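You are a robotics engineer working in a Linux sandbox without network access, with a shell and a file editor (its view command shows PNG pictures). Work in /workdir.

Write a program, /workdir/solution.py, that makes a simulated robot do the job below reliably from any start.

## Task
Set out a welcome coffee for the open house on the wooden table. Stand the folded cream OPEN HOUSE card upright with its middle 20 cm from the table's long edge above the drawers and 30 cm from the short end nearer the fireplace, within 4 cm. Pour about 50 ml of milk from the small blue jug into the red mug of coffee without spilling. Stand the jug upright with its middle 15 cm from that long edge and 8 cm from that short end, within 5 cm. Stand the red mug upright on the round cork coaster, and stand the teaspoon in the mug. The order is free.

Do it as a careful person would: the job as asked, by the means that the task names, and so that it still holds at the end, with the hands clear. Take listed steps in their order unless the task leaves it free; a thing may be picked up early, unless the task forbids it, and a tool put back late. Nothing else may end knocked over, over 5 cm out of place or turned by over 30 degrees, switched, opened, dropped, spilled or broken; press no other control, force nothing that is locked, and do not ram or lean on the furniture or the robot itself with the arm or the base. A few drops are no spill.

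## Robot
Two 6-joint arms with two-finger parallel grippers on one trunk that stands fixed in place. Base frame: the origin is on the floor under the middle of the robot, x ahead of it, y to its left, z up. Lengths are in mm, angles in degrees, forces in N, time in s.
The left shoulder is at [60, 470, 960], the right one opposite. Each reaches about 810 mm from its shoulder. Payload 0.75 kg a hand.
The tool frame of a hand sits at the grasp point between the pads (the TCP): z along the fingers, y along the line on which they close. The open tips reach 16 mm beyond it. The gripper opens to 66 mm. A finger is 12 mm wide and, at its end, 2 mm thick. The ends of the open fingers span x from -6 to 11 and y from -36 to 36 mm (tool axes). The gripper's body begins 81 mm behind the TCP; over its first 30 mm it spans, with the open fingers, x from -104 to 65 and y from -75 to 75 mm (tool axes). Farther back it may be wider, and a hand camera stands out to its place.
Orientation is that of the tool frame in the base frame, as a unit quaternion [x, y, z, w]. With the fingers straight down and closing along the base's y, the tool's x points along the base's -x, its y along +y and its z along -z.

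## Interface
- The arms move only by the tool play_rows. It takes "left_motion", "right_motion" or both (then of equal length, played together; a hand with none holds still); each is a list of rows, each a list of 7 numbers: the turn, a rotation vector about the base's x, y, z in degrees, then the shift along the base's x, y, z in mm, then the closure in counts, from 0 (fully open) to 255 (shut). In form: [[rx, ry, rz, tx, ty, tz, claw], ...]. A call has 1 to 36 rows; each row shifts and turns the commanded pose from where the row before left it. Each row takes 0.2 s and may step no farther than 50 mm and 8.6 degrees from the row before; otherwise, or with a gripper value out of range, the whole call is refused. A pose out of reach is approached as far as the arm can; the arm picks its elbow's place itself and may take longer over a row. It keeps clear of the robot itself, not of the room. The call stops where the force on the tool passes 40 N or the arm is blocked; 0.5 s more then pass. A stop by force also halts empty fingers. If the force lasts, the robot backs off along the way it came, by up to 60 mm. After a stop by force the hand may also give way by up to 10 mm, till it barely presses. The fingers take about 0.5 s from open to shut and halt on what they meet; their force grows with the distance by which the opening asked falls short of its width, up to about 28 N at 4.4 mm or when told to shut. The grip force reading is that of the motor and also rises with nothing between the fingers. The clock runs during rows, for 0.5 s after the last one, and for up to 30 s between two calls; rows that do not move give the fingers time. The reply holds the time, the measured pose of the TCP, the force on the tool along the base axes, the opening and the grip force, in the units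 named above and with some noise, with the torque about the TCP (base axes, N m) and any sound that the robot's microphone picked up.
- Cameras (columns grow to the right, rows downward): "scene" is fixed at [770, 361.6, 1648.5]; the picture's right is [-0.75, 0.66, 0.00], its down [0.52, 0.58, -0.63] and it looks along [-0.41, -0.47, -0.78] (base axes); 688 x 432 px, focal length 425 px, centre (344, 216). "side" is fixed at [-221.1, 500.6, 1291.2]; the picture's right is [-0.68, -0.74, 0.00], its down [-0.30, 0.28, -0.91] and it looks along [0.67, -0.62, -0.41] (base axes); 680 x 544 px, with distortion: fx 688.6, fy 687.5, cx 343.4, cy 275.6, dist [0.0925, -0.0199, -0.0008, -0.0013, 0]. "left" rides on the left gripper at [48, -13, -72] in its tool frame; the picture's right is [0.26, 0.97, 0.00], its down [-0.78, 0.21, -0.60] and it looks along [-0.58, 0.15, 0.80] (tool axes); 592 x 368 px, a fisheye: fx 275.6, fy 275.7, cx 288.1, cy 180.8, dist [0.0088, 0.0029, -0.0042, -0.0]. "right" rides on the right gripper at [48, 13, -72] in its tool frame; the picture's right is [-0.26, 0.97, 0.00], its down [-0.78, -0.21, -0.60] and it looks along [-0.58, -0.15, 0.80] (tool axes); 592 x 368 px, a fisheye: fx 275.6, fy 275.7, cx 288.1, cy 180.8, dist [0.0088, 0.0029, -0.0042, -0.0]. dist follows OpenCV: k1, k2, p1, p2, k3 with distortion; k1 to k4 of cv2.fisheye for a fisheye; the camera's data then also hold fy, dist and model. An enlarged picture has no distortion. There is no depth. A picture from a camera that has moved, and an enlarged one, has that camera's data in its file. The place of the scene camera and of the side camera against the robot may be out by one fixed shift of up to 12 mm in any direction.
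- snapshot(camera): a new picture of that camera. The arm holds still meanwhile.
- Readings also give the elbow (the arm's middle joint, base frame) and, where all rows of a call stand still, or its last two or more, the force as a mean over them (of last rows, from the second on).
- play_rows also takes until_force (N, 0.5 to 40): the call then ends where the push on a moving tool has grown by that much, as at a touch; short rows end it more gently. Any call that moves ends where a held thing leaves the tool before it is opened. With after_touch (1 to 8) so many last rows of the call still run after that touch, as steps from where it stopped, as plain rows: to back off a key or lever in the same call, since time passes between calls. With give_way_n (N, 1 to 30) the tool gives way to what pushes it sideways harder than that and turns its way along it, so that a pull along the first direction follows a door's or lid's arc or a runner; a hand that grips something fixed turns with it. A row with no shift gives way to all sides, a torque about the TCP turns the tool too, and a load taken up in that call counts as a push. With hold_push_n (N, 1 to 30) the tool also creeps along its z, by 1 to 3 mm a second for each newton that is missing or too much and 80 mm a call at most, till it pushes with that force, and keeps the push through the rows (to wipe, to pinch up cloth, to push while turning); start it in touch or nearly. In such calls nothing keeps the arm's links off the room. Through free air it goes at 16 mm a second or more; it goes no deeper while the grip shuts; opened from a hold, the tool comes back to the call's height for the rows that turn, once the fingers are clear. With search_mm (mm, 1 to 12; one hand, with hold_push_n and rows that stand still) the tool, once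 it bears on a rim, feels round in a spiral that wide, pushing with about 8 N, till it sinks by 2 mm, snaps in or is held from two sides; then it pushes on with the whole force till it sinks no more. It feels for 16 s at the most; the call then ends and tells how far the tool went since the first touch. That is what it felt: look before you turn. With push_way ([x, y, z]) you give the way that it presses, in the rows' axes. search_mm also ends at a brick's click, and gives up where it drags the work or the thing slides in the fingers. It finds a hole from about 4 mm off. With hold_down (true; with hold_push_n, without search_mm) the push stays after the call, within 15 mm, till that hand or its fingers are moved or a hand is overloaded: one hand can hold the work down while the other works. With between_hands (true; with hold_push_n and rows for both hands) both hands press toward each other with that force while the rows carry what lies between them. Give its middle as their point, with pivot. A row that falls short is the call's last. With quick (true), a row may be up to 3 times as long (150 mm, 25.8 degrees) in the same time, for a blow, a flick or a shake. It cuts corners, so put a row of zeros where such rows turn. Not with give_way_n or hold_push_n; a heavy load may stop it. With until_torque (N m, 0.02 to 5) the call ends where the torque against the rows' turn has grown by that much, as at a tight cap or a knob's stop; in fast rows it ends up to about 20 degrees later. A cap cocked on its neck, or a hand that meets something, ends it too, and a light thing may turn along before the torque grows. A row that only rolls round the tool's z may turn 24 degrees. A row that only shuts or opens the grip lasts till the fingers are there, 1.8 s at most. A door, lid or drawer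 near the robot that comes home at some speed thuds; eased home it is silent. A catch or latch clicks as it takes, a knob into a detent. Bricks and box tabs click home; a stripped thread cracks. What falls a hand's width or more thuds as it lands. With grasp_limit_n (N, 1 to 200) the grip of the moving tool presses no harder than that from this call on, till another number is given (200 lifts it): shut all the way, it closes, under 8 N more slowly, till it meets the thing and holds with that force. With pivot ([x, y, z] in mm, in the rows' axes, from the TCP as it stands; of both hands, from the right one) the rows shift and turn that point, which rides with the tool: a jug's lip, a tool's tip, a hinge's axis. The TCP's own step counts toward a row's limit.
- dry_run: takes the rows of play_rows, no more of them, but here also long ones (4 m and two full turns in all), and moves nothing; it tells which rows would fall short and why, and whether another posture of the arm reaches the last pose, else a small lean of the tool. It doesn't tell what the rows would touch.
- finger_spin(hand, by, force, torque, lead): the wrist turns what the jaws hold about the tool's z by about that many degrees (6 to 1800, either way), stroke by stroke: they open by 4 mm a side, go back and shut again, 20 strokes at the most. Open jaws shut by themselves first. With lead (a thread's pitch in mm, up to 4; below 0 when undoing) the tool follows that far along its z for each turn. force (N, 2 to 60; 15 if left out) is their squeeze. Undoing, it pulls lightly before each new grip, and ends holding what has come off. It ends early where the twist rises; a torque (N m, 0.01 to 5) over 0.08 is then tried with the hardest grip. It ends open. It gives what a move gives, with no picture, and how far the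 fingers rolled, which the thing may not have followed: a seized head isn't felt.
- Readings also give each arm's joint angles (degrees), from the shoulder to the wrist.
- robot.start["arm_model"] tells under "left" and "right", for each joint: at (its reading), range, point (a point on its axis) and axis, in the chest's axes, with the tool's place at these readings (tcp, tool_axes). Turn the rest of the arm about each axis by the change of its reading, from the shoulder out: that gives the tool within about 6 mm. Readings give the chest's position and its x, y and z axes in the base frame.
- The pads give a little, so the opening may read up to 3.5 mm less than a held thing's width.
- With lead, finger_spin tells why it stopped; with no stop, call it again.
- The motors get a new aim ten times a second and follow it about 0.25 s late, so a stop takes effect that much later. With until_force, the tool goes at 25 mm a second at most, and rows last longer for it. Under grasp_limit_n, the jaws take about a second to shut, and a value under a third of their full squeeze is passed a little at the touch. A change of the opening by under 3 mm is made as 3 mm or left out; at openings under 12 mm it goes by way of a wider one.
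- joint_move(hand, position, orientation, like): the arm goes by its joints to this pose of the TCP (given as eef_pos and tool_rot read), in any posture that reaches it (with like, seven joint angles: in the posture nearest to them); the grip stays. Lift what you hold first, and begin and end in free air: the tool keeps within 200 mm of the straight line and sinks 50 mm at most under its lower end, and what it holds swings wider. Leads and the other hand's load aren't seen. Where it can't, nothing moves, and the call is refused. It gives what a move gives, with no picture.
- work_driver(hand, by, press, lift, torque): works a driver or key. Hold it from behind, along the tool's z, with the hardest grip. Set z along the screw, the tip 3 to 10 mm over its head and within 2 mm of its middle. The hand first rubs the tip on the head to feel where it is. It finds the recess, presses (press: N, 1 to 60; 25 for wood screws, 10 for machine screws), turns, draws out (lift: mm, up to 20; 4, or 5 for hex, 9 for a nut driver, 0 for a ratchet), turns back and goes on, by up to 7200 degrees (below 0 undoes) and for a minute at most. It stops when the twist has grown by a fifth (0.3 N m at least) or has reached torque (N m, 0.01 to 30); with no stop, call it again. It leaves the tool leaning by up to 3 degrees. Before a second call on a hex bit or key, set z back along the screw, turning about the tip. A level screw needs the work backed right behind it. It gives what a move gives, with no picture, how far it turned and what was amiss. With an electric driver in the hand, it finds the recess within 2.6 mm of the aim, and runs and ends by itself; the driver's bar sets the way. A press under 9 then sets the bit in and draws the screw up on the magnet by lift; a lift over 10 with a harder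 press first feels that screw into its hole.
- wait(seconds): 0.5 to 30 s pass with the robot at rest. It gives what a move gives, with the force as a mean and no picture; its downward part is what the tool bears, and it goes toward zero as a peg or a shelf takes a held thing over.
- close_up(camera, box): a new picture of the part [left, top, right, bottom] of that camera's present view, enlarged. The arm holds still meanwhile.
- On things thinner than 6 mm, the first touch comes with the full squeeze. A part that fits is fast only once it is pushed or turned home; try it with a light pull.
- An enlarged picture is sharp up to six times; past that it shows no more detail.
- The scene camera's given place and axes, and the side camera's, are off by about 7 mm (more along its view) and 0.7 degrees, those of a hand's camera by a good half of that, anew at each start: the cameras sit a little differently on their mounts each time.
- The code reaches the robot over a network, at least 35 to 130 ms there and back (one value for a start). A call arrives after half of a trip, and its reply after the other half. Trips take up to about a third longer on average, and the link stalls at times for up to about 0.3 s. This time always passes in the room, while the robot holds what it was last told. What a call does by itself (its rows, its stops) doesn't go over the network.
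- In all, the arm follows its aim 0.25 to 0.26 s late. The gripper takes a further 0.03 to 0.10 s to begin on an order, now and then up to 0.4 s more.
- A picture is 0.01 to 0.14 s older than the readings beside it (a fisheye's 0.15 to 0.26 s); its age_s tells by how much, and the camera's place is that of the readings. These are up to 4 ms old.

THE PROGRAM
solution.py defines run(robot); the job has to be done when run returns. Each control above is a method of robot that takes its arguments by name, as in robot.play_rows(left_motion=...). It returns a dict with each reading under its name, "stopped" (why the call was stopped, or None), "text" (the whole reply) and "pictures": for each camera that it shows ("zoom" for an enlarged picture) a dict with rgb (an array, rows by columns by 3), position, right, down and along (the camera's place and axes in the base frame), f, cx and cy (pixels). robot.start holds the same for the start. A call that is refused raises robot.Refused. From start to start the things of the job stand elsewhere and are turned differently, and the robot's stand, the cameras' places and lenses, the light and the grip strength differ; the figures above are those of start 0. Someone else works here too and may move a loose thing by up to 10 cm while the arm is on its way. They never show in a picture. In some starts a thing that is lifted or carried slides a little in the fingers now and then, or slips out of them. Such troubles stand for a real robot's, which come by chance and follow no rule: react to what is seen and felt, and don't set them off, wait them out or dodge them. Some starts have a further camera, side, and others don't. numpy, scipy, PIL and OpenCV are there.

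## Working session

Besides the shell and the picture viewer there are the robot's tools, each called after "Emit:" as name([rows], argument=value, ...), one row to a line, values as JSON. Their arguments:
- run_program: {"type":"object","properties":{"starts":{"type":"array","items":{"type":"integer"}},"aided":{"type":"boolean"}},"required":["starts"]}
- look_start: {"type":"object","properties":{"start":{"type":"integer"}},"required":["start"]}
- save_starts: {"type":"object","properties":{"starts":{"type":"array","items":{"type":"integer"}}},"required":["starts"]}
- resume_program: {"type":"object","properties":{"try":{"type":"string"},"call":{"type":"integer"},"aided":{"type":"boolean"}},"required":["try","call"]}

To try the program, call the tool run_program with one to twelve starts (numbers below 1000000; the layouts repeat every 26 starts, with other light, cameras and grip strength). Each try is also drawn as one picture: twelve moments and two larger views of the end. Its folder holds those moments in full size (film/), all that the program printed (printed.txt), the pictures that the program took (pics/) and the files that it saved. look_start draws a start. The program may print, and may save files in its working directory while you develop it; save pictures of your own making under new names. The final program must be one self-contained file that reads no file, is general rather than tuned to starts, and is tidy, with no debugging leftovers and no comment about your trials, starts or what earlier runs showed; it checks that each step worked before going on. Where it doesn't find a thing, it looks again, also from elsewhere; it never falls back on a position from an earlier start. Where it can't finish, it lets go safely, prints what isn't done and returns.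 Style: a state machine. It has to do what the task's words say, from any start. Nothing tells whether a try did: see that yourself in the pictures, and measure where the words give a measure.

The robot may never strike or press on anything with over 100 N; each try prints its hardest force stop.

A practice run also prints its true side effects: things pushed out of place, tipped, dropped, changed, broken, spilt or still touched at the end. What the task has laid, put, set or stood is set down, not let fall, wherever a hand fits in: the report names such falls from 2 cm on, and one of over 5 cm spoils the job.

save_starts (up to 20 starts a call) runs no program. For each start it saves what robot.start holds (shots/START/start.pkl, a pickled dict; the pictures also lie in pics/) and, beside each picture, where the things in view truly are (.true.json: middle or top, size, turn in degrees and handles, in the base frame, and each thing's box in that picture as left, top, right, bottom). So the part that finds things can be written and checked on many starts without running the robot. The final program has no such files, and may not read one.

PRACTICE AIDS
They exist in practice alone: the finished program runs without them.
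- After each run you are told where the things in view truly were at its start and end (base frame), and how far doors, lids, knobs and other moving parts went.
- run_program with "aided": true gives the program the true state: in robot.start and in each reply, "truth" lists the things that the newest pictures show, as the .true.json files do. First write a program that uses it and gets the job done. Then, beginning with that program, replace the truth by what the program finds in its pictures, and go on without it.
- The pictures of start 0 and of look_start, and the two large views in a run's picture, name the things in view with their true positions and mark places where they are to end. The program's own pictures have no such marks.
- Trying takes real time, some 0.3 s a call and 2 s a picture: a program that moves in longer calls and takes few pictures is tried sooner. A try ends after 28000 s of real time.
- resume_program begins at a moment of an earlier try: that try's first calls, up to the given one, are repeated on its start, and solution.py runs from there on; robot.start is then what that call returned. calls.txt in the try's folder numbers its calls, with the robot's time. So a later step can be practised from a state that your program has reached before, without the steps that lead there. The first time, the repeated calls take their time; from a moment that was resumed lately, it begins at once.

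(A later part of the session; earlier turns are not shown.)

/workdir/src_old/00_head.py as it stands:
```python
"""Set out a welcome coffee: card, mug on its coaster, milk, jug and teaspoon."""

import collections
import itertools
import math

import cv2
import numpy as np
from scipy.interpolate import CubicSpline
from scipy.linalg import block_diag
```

```bash
cd /workdir && ls && wc -l src/* && cat build.sh && cat src/00_head.py src/10_geometry.py src/20_shapes.py
```

```text
__pycache__
build.sh
dev
m1.png
m2.png
pics
runs
shots
solution.py
src
src_old
start0
    15 src/00_head.py
   126 src/10_geometry.py
   244 src/20_shapes.py
    85 src/25_belief.py
   339 src/30_vision.py
   139 src/40_arm.py
   161 src/45_motion.py
   256 src/50_room.py
   283 src/60_plan.py
    95 src/65_grips.py
   509 src/90_job.py
  2252 total
#!/bin/bash
# build.sh : solution.py = parts.  build.sh dev/hooks.py : with the logging hooks appended
cd /workdir
cat src/*.py $@ > solution.py
python -m py_compile solution.py && wc -l solution.py
"""Set out a welcome coffee: card, mug on its coaster, milk, jug and teaspoon."""

import collections
import contextlib
import functools
import itertools
import math

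import cv2
import numpy as np
from scipy.interpolate import CubicSpline
from scipy.linalg import block_diag
from scipy.spatial.distance import cdist
from scipy.spatial.transform import Rotation

# ----------------------------------------------------------------------------
# Geometry. Millimetres and degrees; a pose is a 4 x 4 matrix.
# ----------------------------------------------------------------------------

UP = np.array([0.0, 0.0, 1.0])


def first(pair):
    return pair[0]


def unit(v):
    v = np.asarray(v, float)
    return v / np.maximum(np.linalg.norm(v, axis=-1, keepdims=True), 1e-9)


def length(v):
    return float(np.linalg.norm(v))


def rot(vector):
    return cv2.Rodrigues(np.radians(np.asarray(vector, float)))[0]


def rot_x(angle):
    c, s = math.cos(math.radians(angle)), math.sin(math.radians(angle))
    return np.array([[1, 0, 0], [0, c, -s], [0, s, c]])


def rot_y(angle):
    c, s = math.cos(math.radians(angle)), math.sin(math.radians(angle))
    return np.array([[c, 0, s], [0, 1, 0], [-s, 0, c]])


def rot_z(angle):
    c, s = math.cos(math.radians(angle)), math.sin(math.radians(angle))
    return np.array([[c, -s, 0], [s, c, 0], [0, 0, 1]])


def rotvec(R):
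    return np.degrees(cv2.Rodrigues(np.ascontiguousarray(R, dtype=float))[0].ravel())


def pose(R=None, p=(0, 0, 0)):
    T = np.eye(4)
    if R is not None:
        T[:3, :3] = R
    T[:3, 3] = p
    return T


def inv(T):
    return pose(T[:3, :3].T, -T[:3, :3].T @ T[:3, 3])


def apply(T, points):
    return np.asarray(points, float) @ T[:3, :3].T + T[:3, 3]


def shifted(T, by):
    return pose(None, by) @ T


def backed(T, distance):
    return T @ pose(None, [0, 0, -distance])


def twisted(T, twist):
    """The pose turned about its own origin by twist[:3], then shifted by twist[3:]."""
    return pose(rot(twist[:3]) @ T[:3, :3], T[:3, 3] + twist[3:])


def twist_between(A, B):
    return np.r_[rotvec(B[:3, :3] @ A[:3, :3].T), B[:3, 3] - A[:3, 3]]


def blend(A, B, share):
    return twisted(A, share * twist_between(A, B))


def heading(angle):
    return rot_z(angle)[:, 0]


def bearing(v):
    return math.degrees(math.atan2(v[1], v[0]))


def wrap(angle):
    return (angle + 180) % 360 - 180


def lean(T):
    """How far the z axis of a pose is from upright."""
    return math.degrees(math.acos(np.clip(T[2, 2], -1, 1)))


def yaw_of(T):
    return np.degrees(np.arctan2(T[..., 1, 0], T[..., 0, 0]))


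def standing(xy, yaw, z):
    return pose(rot_z(yaw), [xy[0], xy[1], z])


def tool_axes(z, x_hint):
    z = unit(z)
    x = unit(x_hint - z * (z @ x_hint))
    return np.column_stack([x, np.cross(z, x), z])


def polyline(points, spacing):
    """Evenly spread points along a polyline."""
    points = np.asarray(points, float)
    run = np.r_[0, np.cumsum(np.linalg.norm(np.diff(points, axis=0), axis=1))]
    at = np.linspace(0, run[-1], max(2, int(run[-1] / spacing) + 1))
    return np.stack([np.interp(at, run, c) for c in points.T], -1)


def square_grid(radius, step):
    """Level offsets that fill a square."""
    ticks = np.arange(-round(radius / step), round(radius / step) + 1) * step
    x, y = np.meshgrid(ticks, ticks)
    return np.stack([x.ravel(), y.ravel(), 0.0 * x.ravel()], -1)


# ----------------------------------------------------------------------------
# Colours and shapes of the things. A shape has its origin on the table.
# ----------------------------------------------------------------------------

TABLE_Z = 760.0
# Steel on wood is less warm in colour than the ground; before any other ground it is just unlike it.
METALS = ("steel", "shiny")


def tint(rgb, kind):
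    """How much colours look like a material, from 0 to 1."""
    r, g, b = rgb[..., 0] + 10, rgb[..., 1] + 10, rgb[..., 2] + 10
    if kind == "blue":
        like = ((b - r) / (b + r) + 0.12) / 0.55
    elif kind == "red":
        like = ((r - g - np.abs(g - b)) / (r + g) - 0.07) / 0.3
    elif kind == "white":
        like = np.log(np.minimum(np.minimum(r, g), b) / 65) / 1.2
    elif kind == "dark":
        like = np.log(135 / np.maximum(np.maximum(r, g), b)) / 0.8
    else:
        warm, yellow = np.log(r / g), np.log(g / b)
        lit = np.clip((g - 35) / 45, 0, 1)
        if kind == "cork":
            like = np.clip((yellow - warm + 0.04) / 0.17, 0, 1) * np.clip((yellow - 0.1) / 0.15, 0, 1) * lit
        elif kind == "cream":
            off = 1.5 * np.maximum(warm - 0.09, 0) + 2 * np.maximum(-warm - 0.04, 0)
            like = (np.minimum(yellow - warm, 0.12) - off + 0.2) / 0.3 * lit
        else:
            like = np.minimum(0.6 - warm - yellow, 0.55 + warm + yellow) / 0.45
    return np.clip(like, 0, 1)


def contrast(inside, outside, kind):
    """How much two colours look like the inner and the outer side of a material's outline, up to 1."""
    if kind not in METALS:
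        return tint(inside, kind) - tint(outside, kind)
    change = np.log((inside + 20) / (outside + 20))
    unlike = np.minimum(np.abs(change).max(-1) / 0.7, 1)
    if kind == "shiny":
        return unlike
    cooler = (change[..., 2] - change[..., 0]) / 0.3
    return np.clip(cooler * (1 + 2 * unlike), -1, 1) * tint(inside, kind)


class Skin:
    """A smooth surface, given as a grid of points that closes round its second axis."""

    def __init__(self, grid, kind):
        self.kind = kind
        self.points = grid
        self.normals = unit(np.cross(np.roll(grid, -1, 1) - np.roll(grid, 1, 1), np.gradient(grid, axis=0)))

    def outline(self, eye):
        p, n = self.points, self.normals
        facing = (n * (p - eye)).sum(-1)
        found = []
        for a, b in (((p, n, facing), [np.roll(x, -1, 1) for x in (p, n, facing)]),
                     ([x[:-1] for x in (p, n, facing)], [x[1:] for x in (p, n, facing)])):
            at = a[2] * b[2] < 0
            w = (a[2][at] / (a[2][at] - b[2][at]))[:, None]
            found.append([a[k][at] * (1 - w) + b[k][at] * w for k in (0, 1)])
        return np.vstack([f[0] for f in found]), unit(np.vstack([f[1] for f in found]))


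class Edge:
    """The border of a flat patch of colour, within a span of x, that is seen from the side `face` or from both."""

    def __init__(self, corners, kind, face=None, spacing=4.0, span=(-np.inf, np.inf)):
        self.kind, self.face = kind, face
        loop = np.vstack([corners, corners[:1]]).astype(float)
        line = polyline(loop, spacing)
        points = (line[1:] + line[:-1]) / 2
        keep = (points[:, 0] >= span[0]) & (points[:, 0] < span[1])
        self.points, self.along = points[keep], unit(np.diff(line, axis=0))[keep]
        self.normal = unit(np.cross(loop[:-1], loop[1:]).sum(0))

    def outline(self, eye):
        view = eye - self.points
        side = np.sign(view @ self.normal)
        keep = np.ones(len(view), bool) if self.face is None else view @ self.face > 0
        return self.points[keep], unit(np.cross(self.along, view) * side[:, None])[keep]


def circle(radius, z, count=72):
    a = np.linspace(0, 2 * np.pi, count, endpoint=False)
    return np.stack([radius * np.cos(a), radius * np.sin(a), z + 0 * a], -1)


def lathe(profile, bulge=None):
    profile = np.asarray(profile, float)
    rings = np.vstack([polyline(profile[k:k + 2], 3.0)[:-1] for k in range(len(profile) - 1)] + [profile[-1:]])
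    a = np.linspace(-np.pi, np.pi, 72, endpoint=False)[None]
    z = rings[:, :1] + 0 * a
    r = rings[:, 1:] + (bulge(z, a) if bulge else 0)
    return np.stack([r * np.cos(a), r * np.sin(a), z], -1)


def level_gap(across, up):
    """Signed distance from a body, given how far outside it a point is sideways and in height."""
    return np.hypot(np.maximum(across, 0), np.maximum(up, 0)) + np.minimum(np.maximum(across, up), 0)


class Vessel:
    """A round body with a ring handle toward its x axis."""

    turns, turn_step, blob_error, extent = 360, 8, 64, 56.0

    def __init__(self, kind, profile, handle, thick, wide, bulge=None, rim=None):
        self.kind, self.profile = kind, np.array(profile, float)
        self.height, self.radius = self.profile.max(0)
        self.middle = np.array([0, 0, self.height / 2])
        curve = CubicSpline(np.linspace(0, 1, len(handle)), handle)
        t, a = np.linspace(0, 1, 27), np.linspace(0, 2 * np.pi, 16, endpoint=False)[None]
        x, z = curve(t).T[:, :, None]
        dx, dz = unit(curve(t, 1)).T[:, :, None]
        tube = np.stack([x + thick * dz * np.cos(a), wide * np.sin(a) + 0 * x, z - thick * dx * np.cos(a)], -1)
        self.handle, self.tube = np.hstack([x, 0 * x, z])[::2], (thick + wide) / 2
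        self.body = [Skin(lathe(profile, bulge), kind)]
        if rim:
            self.body.append(Edge(circle(rim, self.height), "white", UP, 3.0))
        self.parts = self.body + [Skin(tube, kind)]
        self.cloud = np.vstack([self.body[0].points[1::4, ::6].reshape(-1, 3), self.body[0].points[-2, ::6],
                                tube[::3, ::4].reshape(-1, 3)])

    def bulk(self, p):
        across = np.hypot(p[..., 0], p[..., 1]) - np.interp(p[..., 2], *self.profile[1:-1].T)
        return level_gap(across, np.maximum(-p[..., 2], p[..., 2] - self.height))

    def gap(self, p):
        to_handle = np.sqrt(((p[..., None, :] - self.handle) ** 2).sum(-1).min(-1))
        return np.minimum(self.bulk(p), to_handle - self.tube)


class Disc:
    """The coaster."""

    kind, radius, height = "cork", 50.0, 6.0
    turns, turn_step, blob_error, extent = 0, 1, 20, 50.0
    middle = np.array([0, 0, 6.0])

    def __init__(self):
        self.parts = self.body = [Skin(lathe([(0, 48), (0.5, 50), (5.3, 50), (6, 49)]), "cork")]
        self.cloud = circle(self.radius, self.height, 24)

    def gap(self, p):
        return level_gap(np.hypot(p[..., 0], p[..., 1]) - self.radius, p[..., 2] - self.height)

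    bulk = gap


class Tent:
    """The folded card, with its ridge along x."""

    kind, radius, height = "cream", 35.0, 55.0
    turns, turn_step, blob_error, extent = 180, 6, 28, 50.0
    middle = np.array([0, 0, 28.0])
    half_length, half_base = 45.0, 23.0

    def __init__(self):
        x, h = self.half_length, self.height
        sides = [np.array([[-x, y, 0], [x, y, 0], [x, 0, h], [-x, 0, h]]) for y in (self.half_base, -self.half_base)]
        self.parts = self.body = [Edge(s, "cream", np.array([0, h * np.sign(s[0, 1]), self.half_base])) for s in sides]
        self.cloud = np.vstack([part.points[::3] for part in self.parts] + sides)

    def gap(self, p):
        slope = math.atan2(self.half_base, self.height)
        across = np.abs(p[..., 1]) * math.cos(slope) + (p[..., 2] - self.height) * math.sin(slope)
        up = np.maximum(p[..., 2] - self.height, -p[..., 2])
        return level_gap(np.maximum(across, up), np.abs(p[..., 0]) - self.half_length)

    bulk = gap


class Spoon:
    """The teaspoon, with its origin under the bowl and its handle toward x."""

    radius, height = 14.0, 14.0
    turns, turn_step, blob_error, extent = 360, 3, 8, 120.0
    middle, tip = np.array([0, 0, 10.0]), np.array([-22, 0, 11.0])
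    # Along the spoon: x, half width, height of the edge.
    stations = np.array([(-22.0, 1.3, 11.1), (-19.0, 7.2, 11.2), (-11.7, 11.4, 11.1), (-1.6, 14.2, 10.7),
                         (8.5, 14.0, 10.7), (16.7, 10.2, 11.7), (22.6, 2.9, 13.0), (35.3, 1.8, 13.6), (60.1, 2.9, 9.2),
                         (84.8, 4.0, 4.2), (109.7, 4.6, 1.9), (115.7, 4.1, 2.7), (117.6, 1.6, 3.1)])

    def __init__(self, kind, spans):
        self.kind = kind
        border = np.vstack([self.stations * [1, -1, 1], self.stations[::-1]])
        self.parts = self.body = [Edge(border, kind, span=span) for span in spans]
        self.cloud = np.vstack([part.points[::2] for part in self.parts] + [border[:1] * [1, 0, 0]])

    def gap(self, p):
        x, half, top = self.stations.T
        across = np.abs(p[..., 1]) - np.interp(p[..., 0], x, half)
        along = np.maximum(x[0] - p[..., 0], p[..., 0] - x[-1])
        return level_gap(np.maximum(across, along), np.abs(p[..., 2] - np.interp(p[..., 0], x, top) + 3) - 3)

    def bulk(self, p):
        return np.full(p.shape[:-1], 99.0)


class Slab:
    """The plate of the robot's trunk."""

    middle, half, extent = np.array([-14.0, 0, 800]), np.array([188.0, 604, 37]), 640.0
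    cloud = middle + half * np.array(list(itertools.product((1, -1), repeat=3)))

    def gap(self, p):
        beyond = np.abs(p - self.middle) - self.half
        return level_gap(beyond[..., :2].max(-1), beyond[..., 2])

    bulk = gap


def spout(z, angle):
    return 8.5 * np.clip((z - 81.8) / 18.2, 0, 1) * np.exp(-((np.pi - np.abs(angle)) / 0.34) ** 2)


# Profiles are pairs of height and radius; handles are pairs of distance from the axis and height.
JUG = Vessel("blue",
             profile=[(0, 23.0), (0.3, 26.1), (1.5, 27.5), (10, 30.5), (20, 33.9), (30, 36.7), (38, 37.5), (46, 36.4),
                      (56, 34.2), (66, 31.9), (76, 30.0), (84, 29.7), (92, 30.2), (98.5, 31.1), (99.7, 30.9), (100, 29.0)],
             handle=[(33.0, 29.8), (50.4, 33.0), (60.5, 42.9), (69.3, 56.6), (68.9, 74.4), (53.3, 87.0), (30.0, 83.0)],
             thick=4.3, wide=6.6, bulge=spout)
MUG = Vessel("red",
             profile=[(0, 32.0), (0.5, 34.8), (2, 37.0), (5, 38.0), (20, 38.3), (50, 38.9), (93, 39.6), (94.6, 39.5),
                      (95, 37.0)],
             handle=[(37.3, 21.4), (54.6, 24.4), (65.4, 39.0), (70.8, 52.0), (69.0, 67.2), (57.1, 79.9), (38.0, 76.2)],
             thick=4.6, wide=7.3, rim=38.5)
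JUG_LIP, MUG_BORE, MUG_FLOOR = np.array([-39.0, 0, 100]), 35.5, 7.0
SHAPES = {"jug": JUG, "mug": MUG, "coaster": Disc(), "card": Tent(), "spoon": Spoon("steel", [(-25, 22), (22, 120)])}
# Off the table the spoon mirrors whatever is round it, and in the mug only its handle shows.
HELD_SPOON, DIPPED_SPOON = Spoon("shiny", [(-25, 120)]), Spoon("shiny", [(60, 120)])


def spoon_in_mug(turn, slope, foot=None):
    """The spoon's pose in the mug, leaning toward `turn` with its tip `foot` behind the middle of the floor.
    Without `foot` it rests on the rim."""
    if foot is None:
        foot = (MUG.height - MUG_FLOOR) * math.tan(math.radians(slope)) - MUG_BORE + 8
    R = rot_y(slope - 90)
    return pose(rot_z(turn)) @ pose(R, [-foot, 0, MUG_FLOOR + 1] - R @ Spoon.tip)
```

```bash
cd /workdir && cat src/25_belief.py src/30_vision.py
```

```text
# ----------------------------------------------------------------------------
# Estimation. Cameras, joints and things each have six numbers that are fitted together.
# ----------------------------------------------------------------------------

class Placed:
    """A pose under estimation: a guess, relative to a parent if there is one, and its correction."""

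    def __init__(self, guess, parent=None):
        self.put(guess, parent)

    def put(self, guess, parent=None):
        self.guess, self.parent, self.value = guess, parent, np.zeros(6)

    @property
    def local(self):
        return self.guess @ pose(rot(self.value[:3]), self.value[3:])

    @property
    def T(self):
        return self.local if self.parent is None else self.parent.T @ self.local

    @property
    def at(self):
        return self.T[:3, 3]

    def rides_on(self, other):
        return self is other or isinstance(self.parent, Placed) and self.parent.rides_on(other)

    def lever(self):
        """The twist about the base's origin for one unit of each number of the correction."""
        T = self.T
        R = T[:3, :3]
        return np.block([[R, 0 * R], [np.radians(np.cross(T[:3, 3], R.T).T), R]])


class Joints:
    """An arm's joint readings, with the offsets between them and the true angles as the correction."""

    parent = None

    def __init__(self, kinematics):
        self.kinematics, self.read, self.value = kinematics, np.zeros(6), np.zeros(6)

    @property
    def T(self):
        return self.kinematics.tool(self.read + self.value)

    def lever(self):
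        return self.kinematics.jacobian(self.read + self.value, np.zeros(3))


class Belief:
    """The joint Gaussian distribution of the corrections."""

    def __init__(self):
        self.blocks, self.mean, self.cov = [], np.zeros(0), np.zeros((0, 0))

    def dismiss(self, block):
        keep = np.repeat([b is not block for b in self.blocks], 6).astype(bool)
        self.blocks = [b for b in self.blocks if b is not block]
        self.mean, self.cov = self.mean[keep], self.cov[keep][:, keep]

    def admit(self, block, spread):
        """Estimate a block afresh, with these standard deviations about its present value."""
        self.dismiss(block)
        self.blocks.append(block)
        self.mean, self.cov = np.r_[self.mean, block.value], block_diag(self.cov, np.diag(np.square(spread)))

    @property
    def values(self):
        return np.concatenate([b.value for b in self.blocks])

    def assume(self, values):
        for block, value in zip(self.blocks, values.reshape(-1, 6)):
            block.value = value.copy()

    def lever(self, placed):
        L = np.zeros((6, len(self.blocks), 6))
        while placed is not None:
            if placed in self.blocks:
                L[:, self.blocks.index(placed)] = placed.lever()
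            placed = placed.parent
        return L.reshape(6, -1)


# ----------------------------------------------------------------------------
# Vision: outlines of the shapes are laid over the pictures and fitted to edges.
# ----------------------------------------------------------------------------

class Thing(Placed):
    def __init__(self, shape, guess, parent=None):
        super().__init__(guess, parent)
        self.shape = shape

    def place(self, T, parent):
        self.put(inv(parent.T) @ T, parent)

    @property
    def yaw(self):
        return yaw_of(self.T)

    @property
    def cloud(self):
        return apply(self.T, self.shape.cloud)

    def gap(self, points):
        return self.shape.gap(apply(inv(self.T), points))

    def hides(self, points, eye):
        """Which of the points lie behind this thing."""
        back = inv(self.T)
        p, eye = apply(back, points), apply(back, eye)
        way = unit(eye - p)
        nearest = ((self.shape.middle - p) * way).sum(-1, keepdims=True)
        depth = np.clip(nearest + np.linspace(-1, 1, 15) * self.shape.extent, 4, np.linalg.norm(eye - p, axis=-1)[:, None])
        return self.shape.bulk(p[:, None] + way[:, None] * depth[..., None]).min(1, initial=99) < 0.5

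    def outline(self, eye, parts=None):
        """Each part with the points and outward normals of its visible outline."""
        T = self.T
        local = apply(inv(T), eye)
        for part in parts or self.shape.parts:
            p, n = part.outline(local)
            depth = np.arange(-90, 91, 6.0) if isinstance(part, Skin) else np.arange(6, 91, 6.0)
            ray = (p + 1.5 * n)[:, None] + unit(local - p)[:, None] * depth[:, None]
            keep = self.shape.bulk(ray).min(1) > (0 if isinstance(part, Skin) else -2)
            if keep.any():
                yield part, apply(T, p[keep]), n[keep] @ T[:3, :3].T


def camera_pose(data):
    u, _, v = np.linalg.svd(np.column_stack([data["right"], data["down"], data["along"]]))
    return pose(u @ v, data["position"])


class Picture:
    """A picture, its lens and the estimated place of its camera."""

    def __init__(self, data, camera):
        self.camera = camera
        self.rgb = cv2.GaussianBlur(np.asarray(data["rgb"], np.float32), (0, 0), 0.6)
        self.focal = np.array([data["f"], data.get("fy", data["f"])], float)
        self.centre = np.array([data["cx"], data["cy"]], float)
        self.model, self.dist = data.get("model"), data.get("dist")
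        self.free = np.zeros(self.rgb.shape[:2], np.float32)
        self.free[3:-3, 3:-3] = 1
        if self.model == "fisheye":
            v, u = np.indices(self.free.shape)
            self.free[np.hypot(u - self.centre[0], v - self.centre[1]) > 1.08 * self.focal[0]] = 0
        self.tints = {}
        self.refresh()

    def refresh(self):
        self.T = self.camera.T
        self.eye = self.T[:3, 3]

    def project(self, points):
        q = (np.asarray(points, float) - self.eye) @ self.T[:3, :3]
        if self.model == "fisheye":
            r = np.maximum(np.hypot(q[..., 0], q[..., 1]), 1e-9)
            angle = np.arctan2(r, q[..., 2])
            bent = angle * np.polyval([*self.dist[::-1], 1], np.minimum(angle, 1.3) ** 2)
            xy = q[..., :2] * (bent / r)[..., None]
        else:
            xy = np.clip(q[..., :2] / np.maximum(q[..., 2:], 1e-3), -20, 20)
            if self.model:
                k1, k2, p1, p2, k3 = self.dist
                x, y = xy[..., 0], xy[..., 1]
                r2 = np.minimum(x * x + y * y, 1.0)
                gain = np.polyval([k3, k2, k1, 1], r2)
                xy = np.stack([x * gain + 2 * p1 * x * y + p2 * (r2 + 2 * x * x),
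                               y * gain + 2 * p2 * x * y + p1 * (r2 + 2 * y * y)], -1)
        return xy * self.focal + self.centre

    def pixel_size(self, points):
        return np.linalg.norm(np.asarray(points) - self.eye, axis=-1) / self.focal[0]

    def hide(self, clouds):
        """Leave out what lies behind these convex bodies."""
        for cloud in clouds:
            ahead = cloud[(cloud - self.eye) @ self.T[:3, 2] > 10]
            if len(ahead) > 2:
                hull = cv2.convexHull(np.round(self.project(ahead)).astype(np.int32))
                cv2.fillConvexPoly(self.free, hull, 0)
                cv2.polylines(self.free, [hull], True, 0, 5)

    def read(self, layer, pixels):
        """Values of a layer of the picture at an array of pixels."""
        flat = pixels.reshape(-1, 2).astype(np.float32)
        padded = np.zeros((len(flat) // 1024 + 1, 1024, 2), np.float32)
        padded.reshape(-1, 2)[:len(flat)] = flat
        values = cv2.remap(layer, padded, None, cv2.INTER_LINEAR)
        return values.reshape(-1, *layer.shape[2:])[:len(flat)].reshape(pixels.shape[:-1] + layer.shape[2:])

    def likeness(self, kind, points):
        """The tint at points of the room, and whether they are in view."""
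        if kind not in self.tints:
            self.tints[kind] = cv2.GaussianBlur(tint(self.rgb, kind), (0, 0), 0.7)
        pixels = self.project(points)
        return self.read(self.tints[kind], pixels), self.read(self.free, pixels) > 0.99

    def parted(self, kind, inside, outside):
        """The contrast between pairs of points on the two sides of an outline; zero where they are out of view."""
        if kind in METALS:
            pixels = self.project(np.stack([inside, outside]))
            return contrast(*self.read(self.rgb, pixels), kind) * (self.read(self.free, pixels) > 0.99).all(0)
        like, seen = self.likeness(kind, np.stack([inside, outside]))
        return (like[0] - like[1]) * seen.all(0)

    def edges(self, kind, points, normals, reach):
        """How far along its normal, within reach (mm), each outline point meets the edge of its colour."""
        size = self.pixel_size(points)
        step = np.maximum(size / 2, reach / 24)[:, None]
        ticks = np.arange(-32, 33)
        pixels = self.project(points[:, None] + normals[:, None] * (step * ticks)[..., None])
        rgb, free = self.read(self.rgb, pixels), self.read(self.free, pixels) > 0.99
        offsets = step * ticks[4:-4]
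        limit = np.maximum(reach, 2 * size)[:, None]
        drop = contrast(rgb[:, :-8], rgb[:, 8:], kind) * (free[:, :-8] & free[:, 8:] & (np.abs(offsets) <= limit))
        rows = np.arange(len(points))
        best = np.argmax(drop * (1 - 0.4 * (offsets / limit) ** 2), axis=1)
        slope = np.linalg.norm(rgb[:, 2:-6] - rgb[:, 6:-2], axis=-1) * (np.abs(np.arange(57) - best[:, None]) <= 4)
        peak = np.maximum(slope - 0.65 * slope.max(1, keepdims=True), 0) + 1e-9
        return (peak * offsets).sum(1) / peak.sum(1), drop[rows, best] > 0.22, free[:, 28] & free[:, 36]


def agreement(picture, thing, twists, parts=None, slack=2.2):
    """How well the outline parts the thing's colour from the ground, with the thing moved by each of
    many twists about the base's origin."""
    total, count = np.zeros(len(twists)), 0
    for part, p, n in thing.outline(picture.eye, parts):
        share = len(p)
        keep = np.linspace(0, share - 1, min(50, share)).astype(int)
        p, n = p[keep], n[keep] * np.maximum(slack, 1.3 * picture.pixel_size(p[keep]))[:, None]
        moved = p + twists[:, None, 3:]
        if twists[:, :3].any():
            moved = moved + np.cross(np.radians(twists[:, None, :3]), p)
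        total += share * picture.parted(part.kind, moved - n, moved + n).mean(1)
        count += share
    return total / max(count, 1)


def slides(radius, step):
    grid = square_grid(radius, step)
    return np.hstack([0 * grid, grid])


def sweep(pictures, shape, start, radius, step=4.0):
    """Slide and turn a shape to where its outline agrees best with the pictures: (score, pose)."""
    tried = slides(radius, step)
    if isinstance(shape, (Vessel, Disc)):
        scores = sum(agreement(p, Thing(shape, start), tried, shape.body, 0.7 * step) for p in pictures)
        start = twisted(start, tried[scores.argmax()])
        tried = slides(2, 2)
    best = -np.inf, None
    for angle in np.arange(0, shape.turns or 1, shape.turn_step):
        trial = Thing(shape, start @ pose(rot_z(angle)))
        scores = sum(agreement(p, trial, tried) for p in pictures)
        if scores.max() > best[0]:
            best = scores.max(), twisted(trial.T, tried[scores.argmax()])
    return best


def search(pictures, shape, around, radius, tries=4):
    """The likeliest place of a shape on the level through `around`: (score, pose)."""
    step = 4.0
    spots = square_grid(radius, step) + around
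    side = math.isqrt(len(spots))
    ring = np.round(circle(1.8 * shape.radius / step, 0, 10)[:, :2]).astype(int)
    blobs = np.zeros((side, side), np.float32)
    for picture in pictures:
        pixels = picture.project(spots + shape.middle).reshape(side, side, 2)
        rgb = cv2.GaussianBlur(picture.read(picture.rgb, pixels), (0, 0), 0.2 * shape.radius / step)
        apart = np.array([contrast(rgb, np.roll(rgb, shift, (0, 1)), shape.kind) for shift in ring])
        blobs += (apart.mean(0) - 0.5 * apart.std(0)) * picture.read(picture.free, pixels)
    blobs = cv2.GaussianBlur(blobs, (0, 0), 0.55 * shape.radius / step)
    peaks = np.flatnonzero((blobs == cv2.dilate(blobs, np.ones((9, 9)))) & (blobs > 0.03))
    found = [sweep(pictures, shape, pose(None, spots[k]), shape.blob_error)
             for k in peaks[np.argsort(-blobs.ravel()[peaks])][:tries]]
    return max(found, key=first, default=(0.0, None))


def swing(pictures, thing):
    """Turn and slide a held thing between the fingers to where it agrees best with the pictures: (score, pose)."""
    hand = thing.parent.T
    across = square_grid(8, 2.0)[:, [0, 2, 1]] @ hand[:3, :3].T
    tried, best = np.hstack([0 * across, across]), (-np.inf, None)
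    for angle in range(-36, 37, 2):
        trial = Thing(thing.shape, hand @ pose(rot_y(angle)) @ thing.local)
        scores = sum(agreement(p, trial, tried) for p in pictures) - 0.006 * np.linalg.norm(across, axis=1) - 0.002 * abs(angle)
        if scores.max() > best[0]:
            best = scores.max(), twisted(trial.T, tried[scores.argmax()])
    return best


def align(belief, picture, things, cov):
    """Try places for a camera that is known only roughly (cov: of its twist), and take the one that agrees best."""
    cov = cov + 1e-6 * np.eye(6)
    random = np.random.default_rng(0)
    best, root = np.zeros(6), np.linalg.cholesky(cov)
    picture.refresh()
    for scale, count in ((1.3, 1200), (0.6, 400), (0.3, 300), (0.15, 200)):
        twists = np.vstack([best, best + scale * random.standard_normal((count, 6)) @ root.T])
        scores = sum(agreement(picture, t, -twists, slack=1.5 + 2.5 * scale) for t in things)
        scores -= 0.008 * (np.linalg.solve(root, twists.T) ** 2).sum(0)
        best = twists[scores.argmax()]
    own = picture.camera
    while own not in belief.blocks:
        own = own.parent
    own.value = own.value + np.linalg.solve(own.lever(), best)
    picture.refresh()


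def adjust(belief, pictures, things, reaches=(7, 5, 3.5, 2.5, 1.8, 1.5), blockers=()):
    """Fit the belief's values to the edges in the pictures. Returns the covariance after the fit and,
    by thing, picture and part, the shares of the outline that met an edge and that were in view."""
    prior = np.linalg.inv(belief.cov)
    for reach in reaches:
        shares = [np.zeros((len(pictures), len(thing.shape.parts), 2)) for thing in things]
        found = [(np.zeros((0, len(prior))), *np.zeros((3, 0)))]
        levers = [belief.lever(thing) for thing in things]
        for i, picture in enumerate(pictures):
            picture.refresh()
            own = belief.lever(picture.camera)
            for j, thing in enumerate(things):
                outline = list(thing.outline(picture.eye))
                whole = sum(len(p) for _, p, _ in outline)
                for part, p, n in outline:
                    count = max(len(p), 15)
                    keep = picture.read(picture.free, picture.project(p)) > 0.99
                    for other in blockers:
                        if other is not thing and keep.any():
                            keep[keep] = ~other.hides(p[keep], picture.eye)
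                    if not keep.any():
                        continue
                    p, n = p[keep], n[keep]
                    offset, met, seen = picture.edges(part.kind, p, n, reach)
                    sigma = np.hypot(0.5 * picture.pixel_size(p), 0.35)
                    close = met & seen & (np.abs(offset) < 2.5 * sigma)
                    shares[j][i, thing.shape.parts.index(part)] = close.sum() / count, seen.sum() / count
                    rows = np.hstack([np.radians(np.cross(p, n)), n])[met] @ (levers[j] - own)
                    found.append((rows, offset[met], sigma[met], np.full(met.sum(), min(1.0, 50 / whole))))
        A, want, sigma, weight = map(np.concatenate, zip(*found))
        step = np.zeros(len(prior))
        for scale in (0.8 * reach, 0.5 * reach, 0.3 * reach, 0.25 * reach):
            w = weight / sigma ** 2 / (1 + ((A @ step - want) / np.maximum(scale, 1.3 * sigma)) ** 2) ** 2
            cov = np.linalg.inv(prior + A.T @ (A * w[:, None]))
            step = cov @ (prior @ (belief.mean - belief.values) + A.T @ (w * want))
        belief.assume(belief.values + step)
    for picture in pictures:
        picture.refresh()
    return (cov + cov.T) / 2, shares


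def find_corner(pictures, inside, blockers):
    """The corner of the table on the robot's side of the points `inside`, from the edges that the pictures
    agree on at the table's height. Returns (score, pose): x runs from the long edge inward, y outward along
    the long edge."""
    step, centre = 3.0, np.r_[inside.mean(0)[:2], TABLE_Z]
    grid = square_grid(540, step) + centre
    side = math.isqrt(len(grid))
    maps = []
    for picture in pictures:
        pixels = picture.project(grid)
        seen = (picture.read(picture.free, pixels) > 0.99) & (picture.pixel_size(grid) < 3.5)
        for thing in blockers:
            shadow = thing.cloud
            share = (picture.eye[2] - TABLE_Z) / np.maximum(picture.eye[2] - shadow[:, 2:], 10)
            shadow = (picture.eye + (shadow - picture.eye) * share - grid[0])[:, :2] / step
            seen &= cv2.fillConvexPoly(np.ones((side, side), np.uint8), cv2.convexHull(shadow.astype(np.int32)), 0).ravel() > 0
        colour = np.log(picture.read(picture.rgb, pixels) + 15)
        maps.append(np.column_stack([colour, seen]).astype(np.float32).reshape(side, side, 4))
    best, middle = (0.0, None), (side - 1) / 2
    outward = bearing(centre)
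    for yaw in np.arange(outward - 70, outward + 70, 1.5):
        sums = np.zeros((2, 2, side, side), np.float32)
        for flat in maps:
            turned = cv2.warpAffine(flat, cv2.getRotationMatrix2D((middle, middle), yaw, 1), (side, side))
            for k, run in enumerate(((1, 13), (13, 1))):
                smooth = cv2.blur(turned, run)
                a, b = np.roll(smooth, 1, 1 - k), np.roll(smooth, -1, 1 - k)
                seen = np.minimum(a[..., 3], b[..., 3]) > 0.995
                sums[k] += np.minimum(np.abs(a - b)[..., :3].max(-1) / 0.3, 1) * seen, seen
        edge = sums[:, 0] / (sums[:, 1] + 0.7)
        long_edge = cv2.boxFilter(edge[0], -1, (1, 170), anchor=(0, 169), borderType=cv2.BORDER_CONSTANT)
        short_edge = cv2.boxFilter(edge[1], -1, (110, 1), anchor=(0, 0), borderType=cv2.BORDER_CONSTANT)
        frame = standing(centre, yaw, TABLE_Z)
        local = apply(inv(frame), inside)
        ticks = (np.arange(side) - middle) * step
        room_x, room_y = local[:, 0].min() - ticks[None], ticks[:, None] - local[:, 1].max()
        score = (long_edge + short_edge) * ((room_x > 8) & (room_x < 200) & (room_y > 8) & (room_y < 200))
        row, column = np.unravel_index(score.argmax(), score.shape)
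        if score.max() > best[0]:
            best = score.max(), frame @ pose(None, [ticks[column], ticks[row], 0])
    return best


LEVELS = np.arange(30, 88, 0.25)


def waterline(picture, mug, blockers):
    """For each of the levels, how clearly the mug's far wall changes there from the drink to bare china."""
    picture.camera, mug, belief = Placed(picture.T), Thing(MUG, mug.T), Belief()
    belief.admit(mug, [0.3, 0.3, 1, 2, 2, 2])
    adjust(belief, [picture], [mug], (4, 2.5, 1.5, 1))
    eye = apply(inv(mug.T), picture.eye)
    ring = np.array([MUG_BORE * heading(bearing(eye) + a) for a in range(116, 245, 4)])
    wall = ring + np.arange(LEVELS[0] - 1, LEVELS[-1] + 1.1, 0.25)[:, None, None] * UP
    mouth = wall + (eye - wall) * (MUG.height - wall[..., 2:]) / (eye[2] - wall[..., 2:])
    points = apply(mug.T, wall)
    pixels = picture.project(points)
    seen = (np.hypot(mouth[..., 0], mouth[..., 1]) < MUG_BORE - 1.5) & (picture.read(picture.free, pixels) > 0.99)
    for thing in blockers:
        hidden = thing.hides(points[::8].reshape(-1, 3), picture.eye).reshape(-1, len(ring))
        seen &= ~np.repeat(hidden, 8, 0)[:len(wall)]
    if not seen[-24:].any():
        return np.zeros(len(LEVELS))
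    red, _, blue = np.moveaxis(np.log(picture.read(picture.rgb, pixels) + 20), -1, 0)
    warm = red - blue
    china = np.median(warm[-24:][seen[-24:]])
    step = np.clip(np.maximum((warm[:-8] - warm[8:]) / 0.25, (blue[8:] - blue[:-8]) / 0.8), 0, 1)
    return (step * np.clip(1.6 - np.abs(warm[8:] - china) / 0.2, 0, 1) * seen[8:] * seen[:-8]).mean(1)
```

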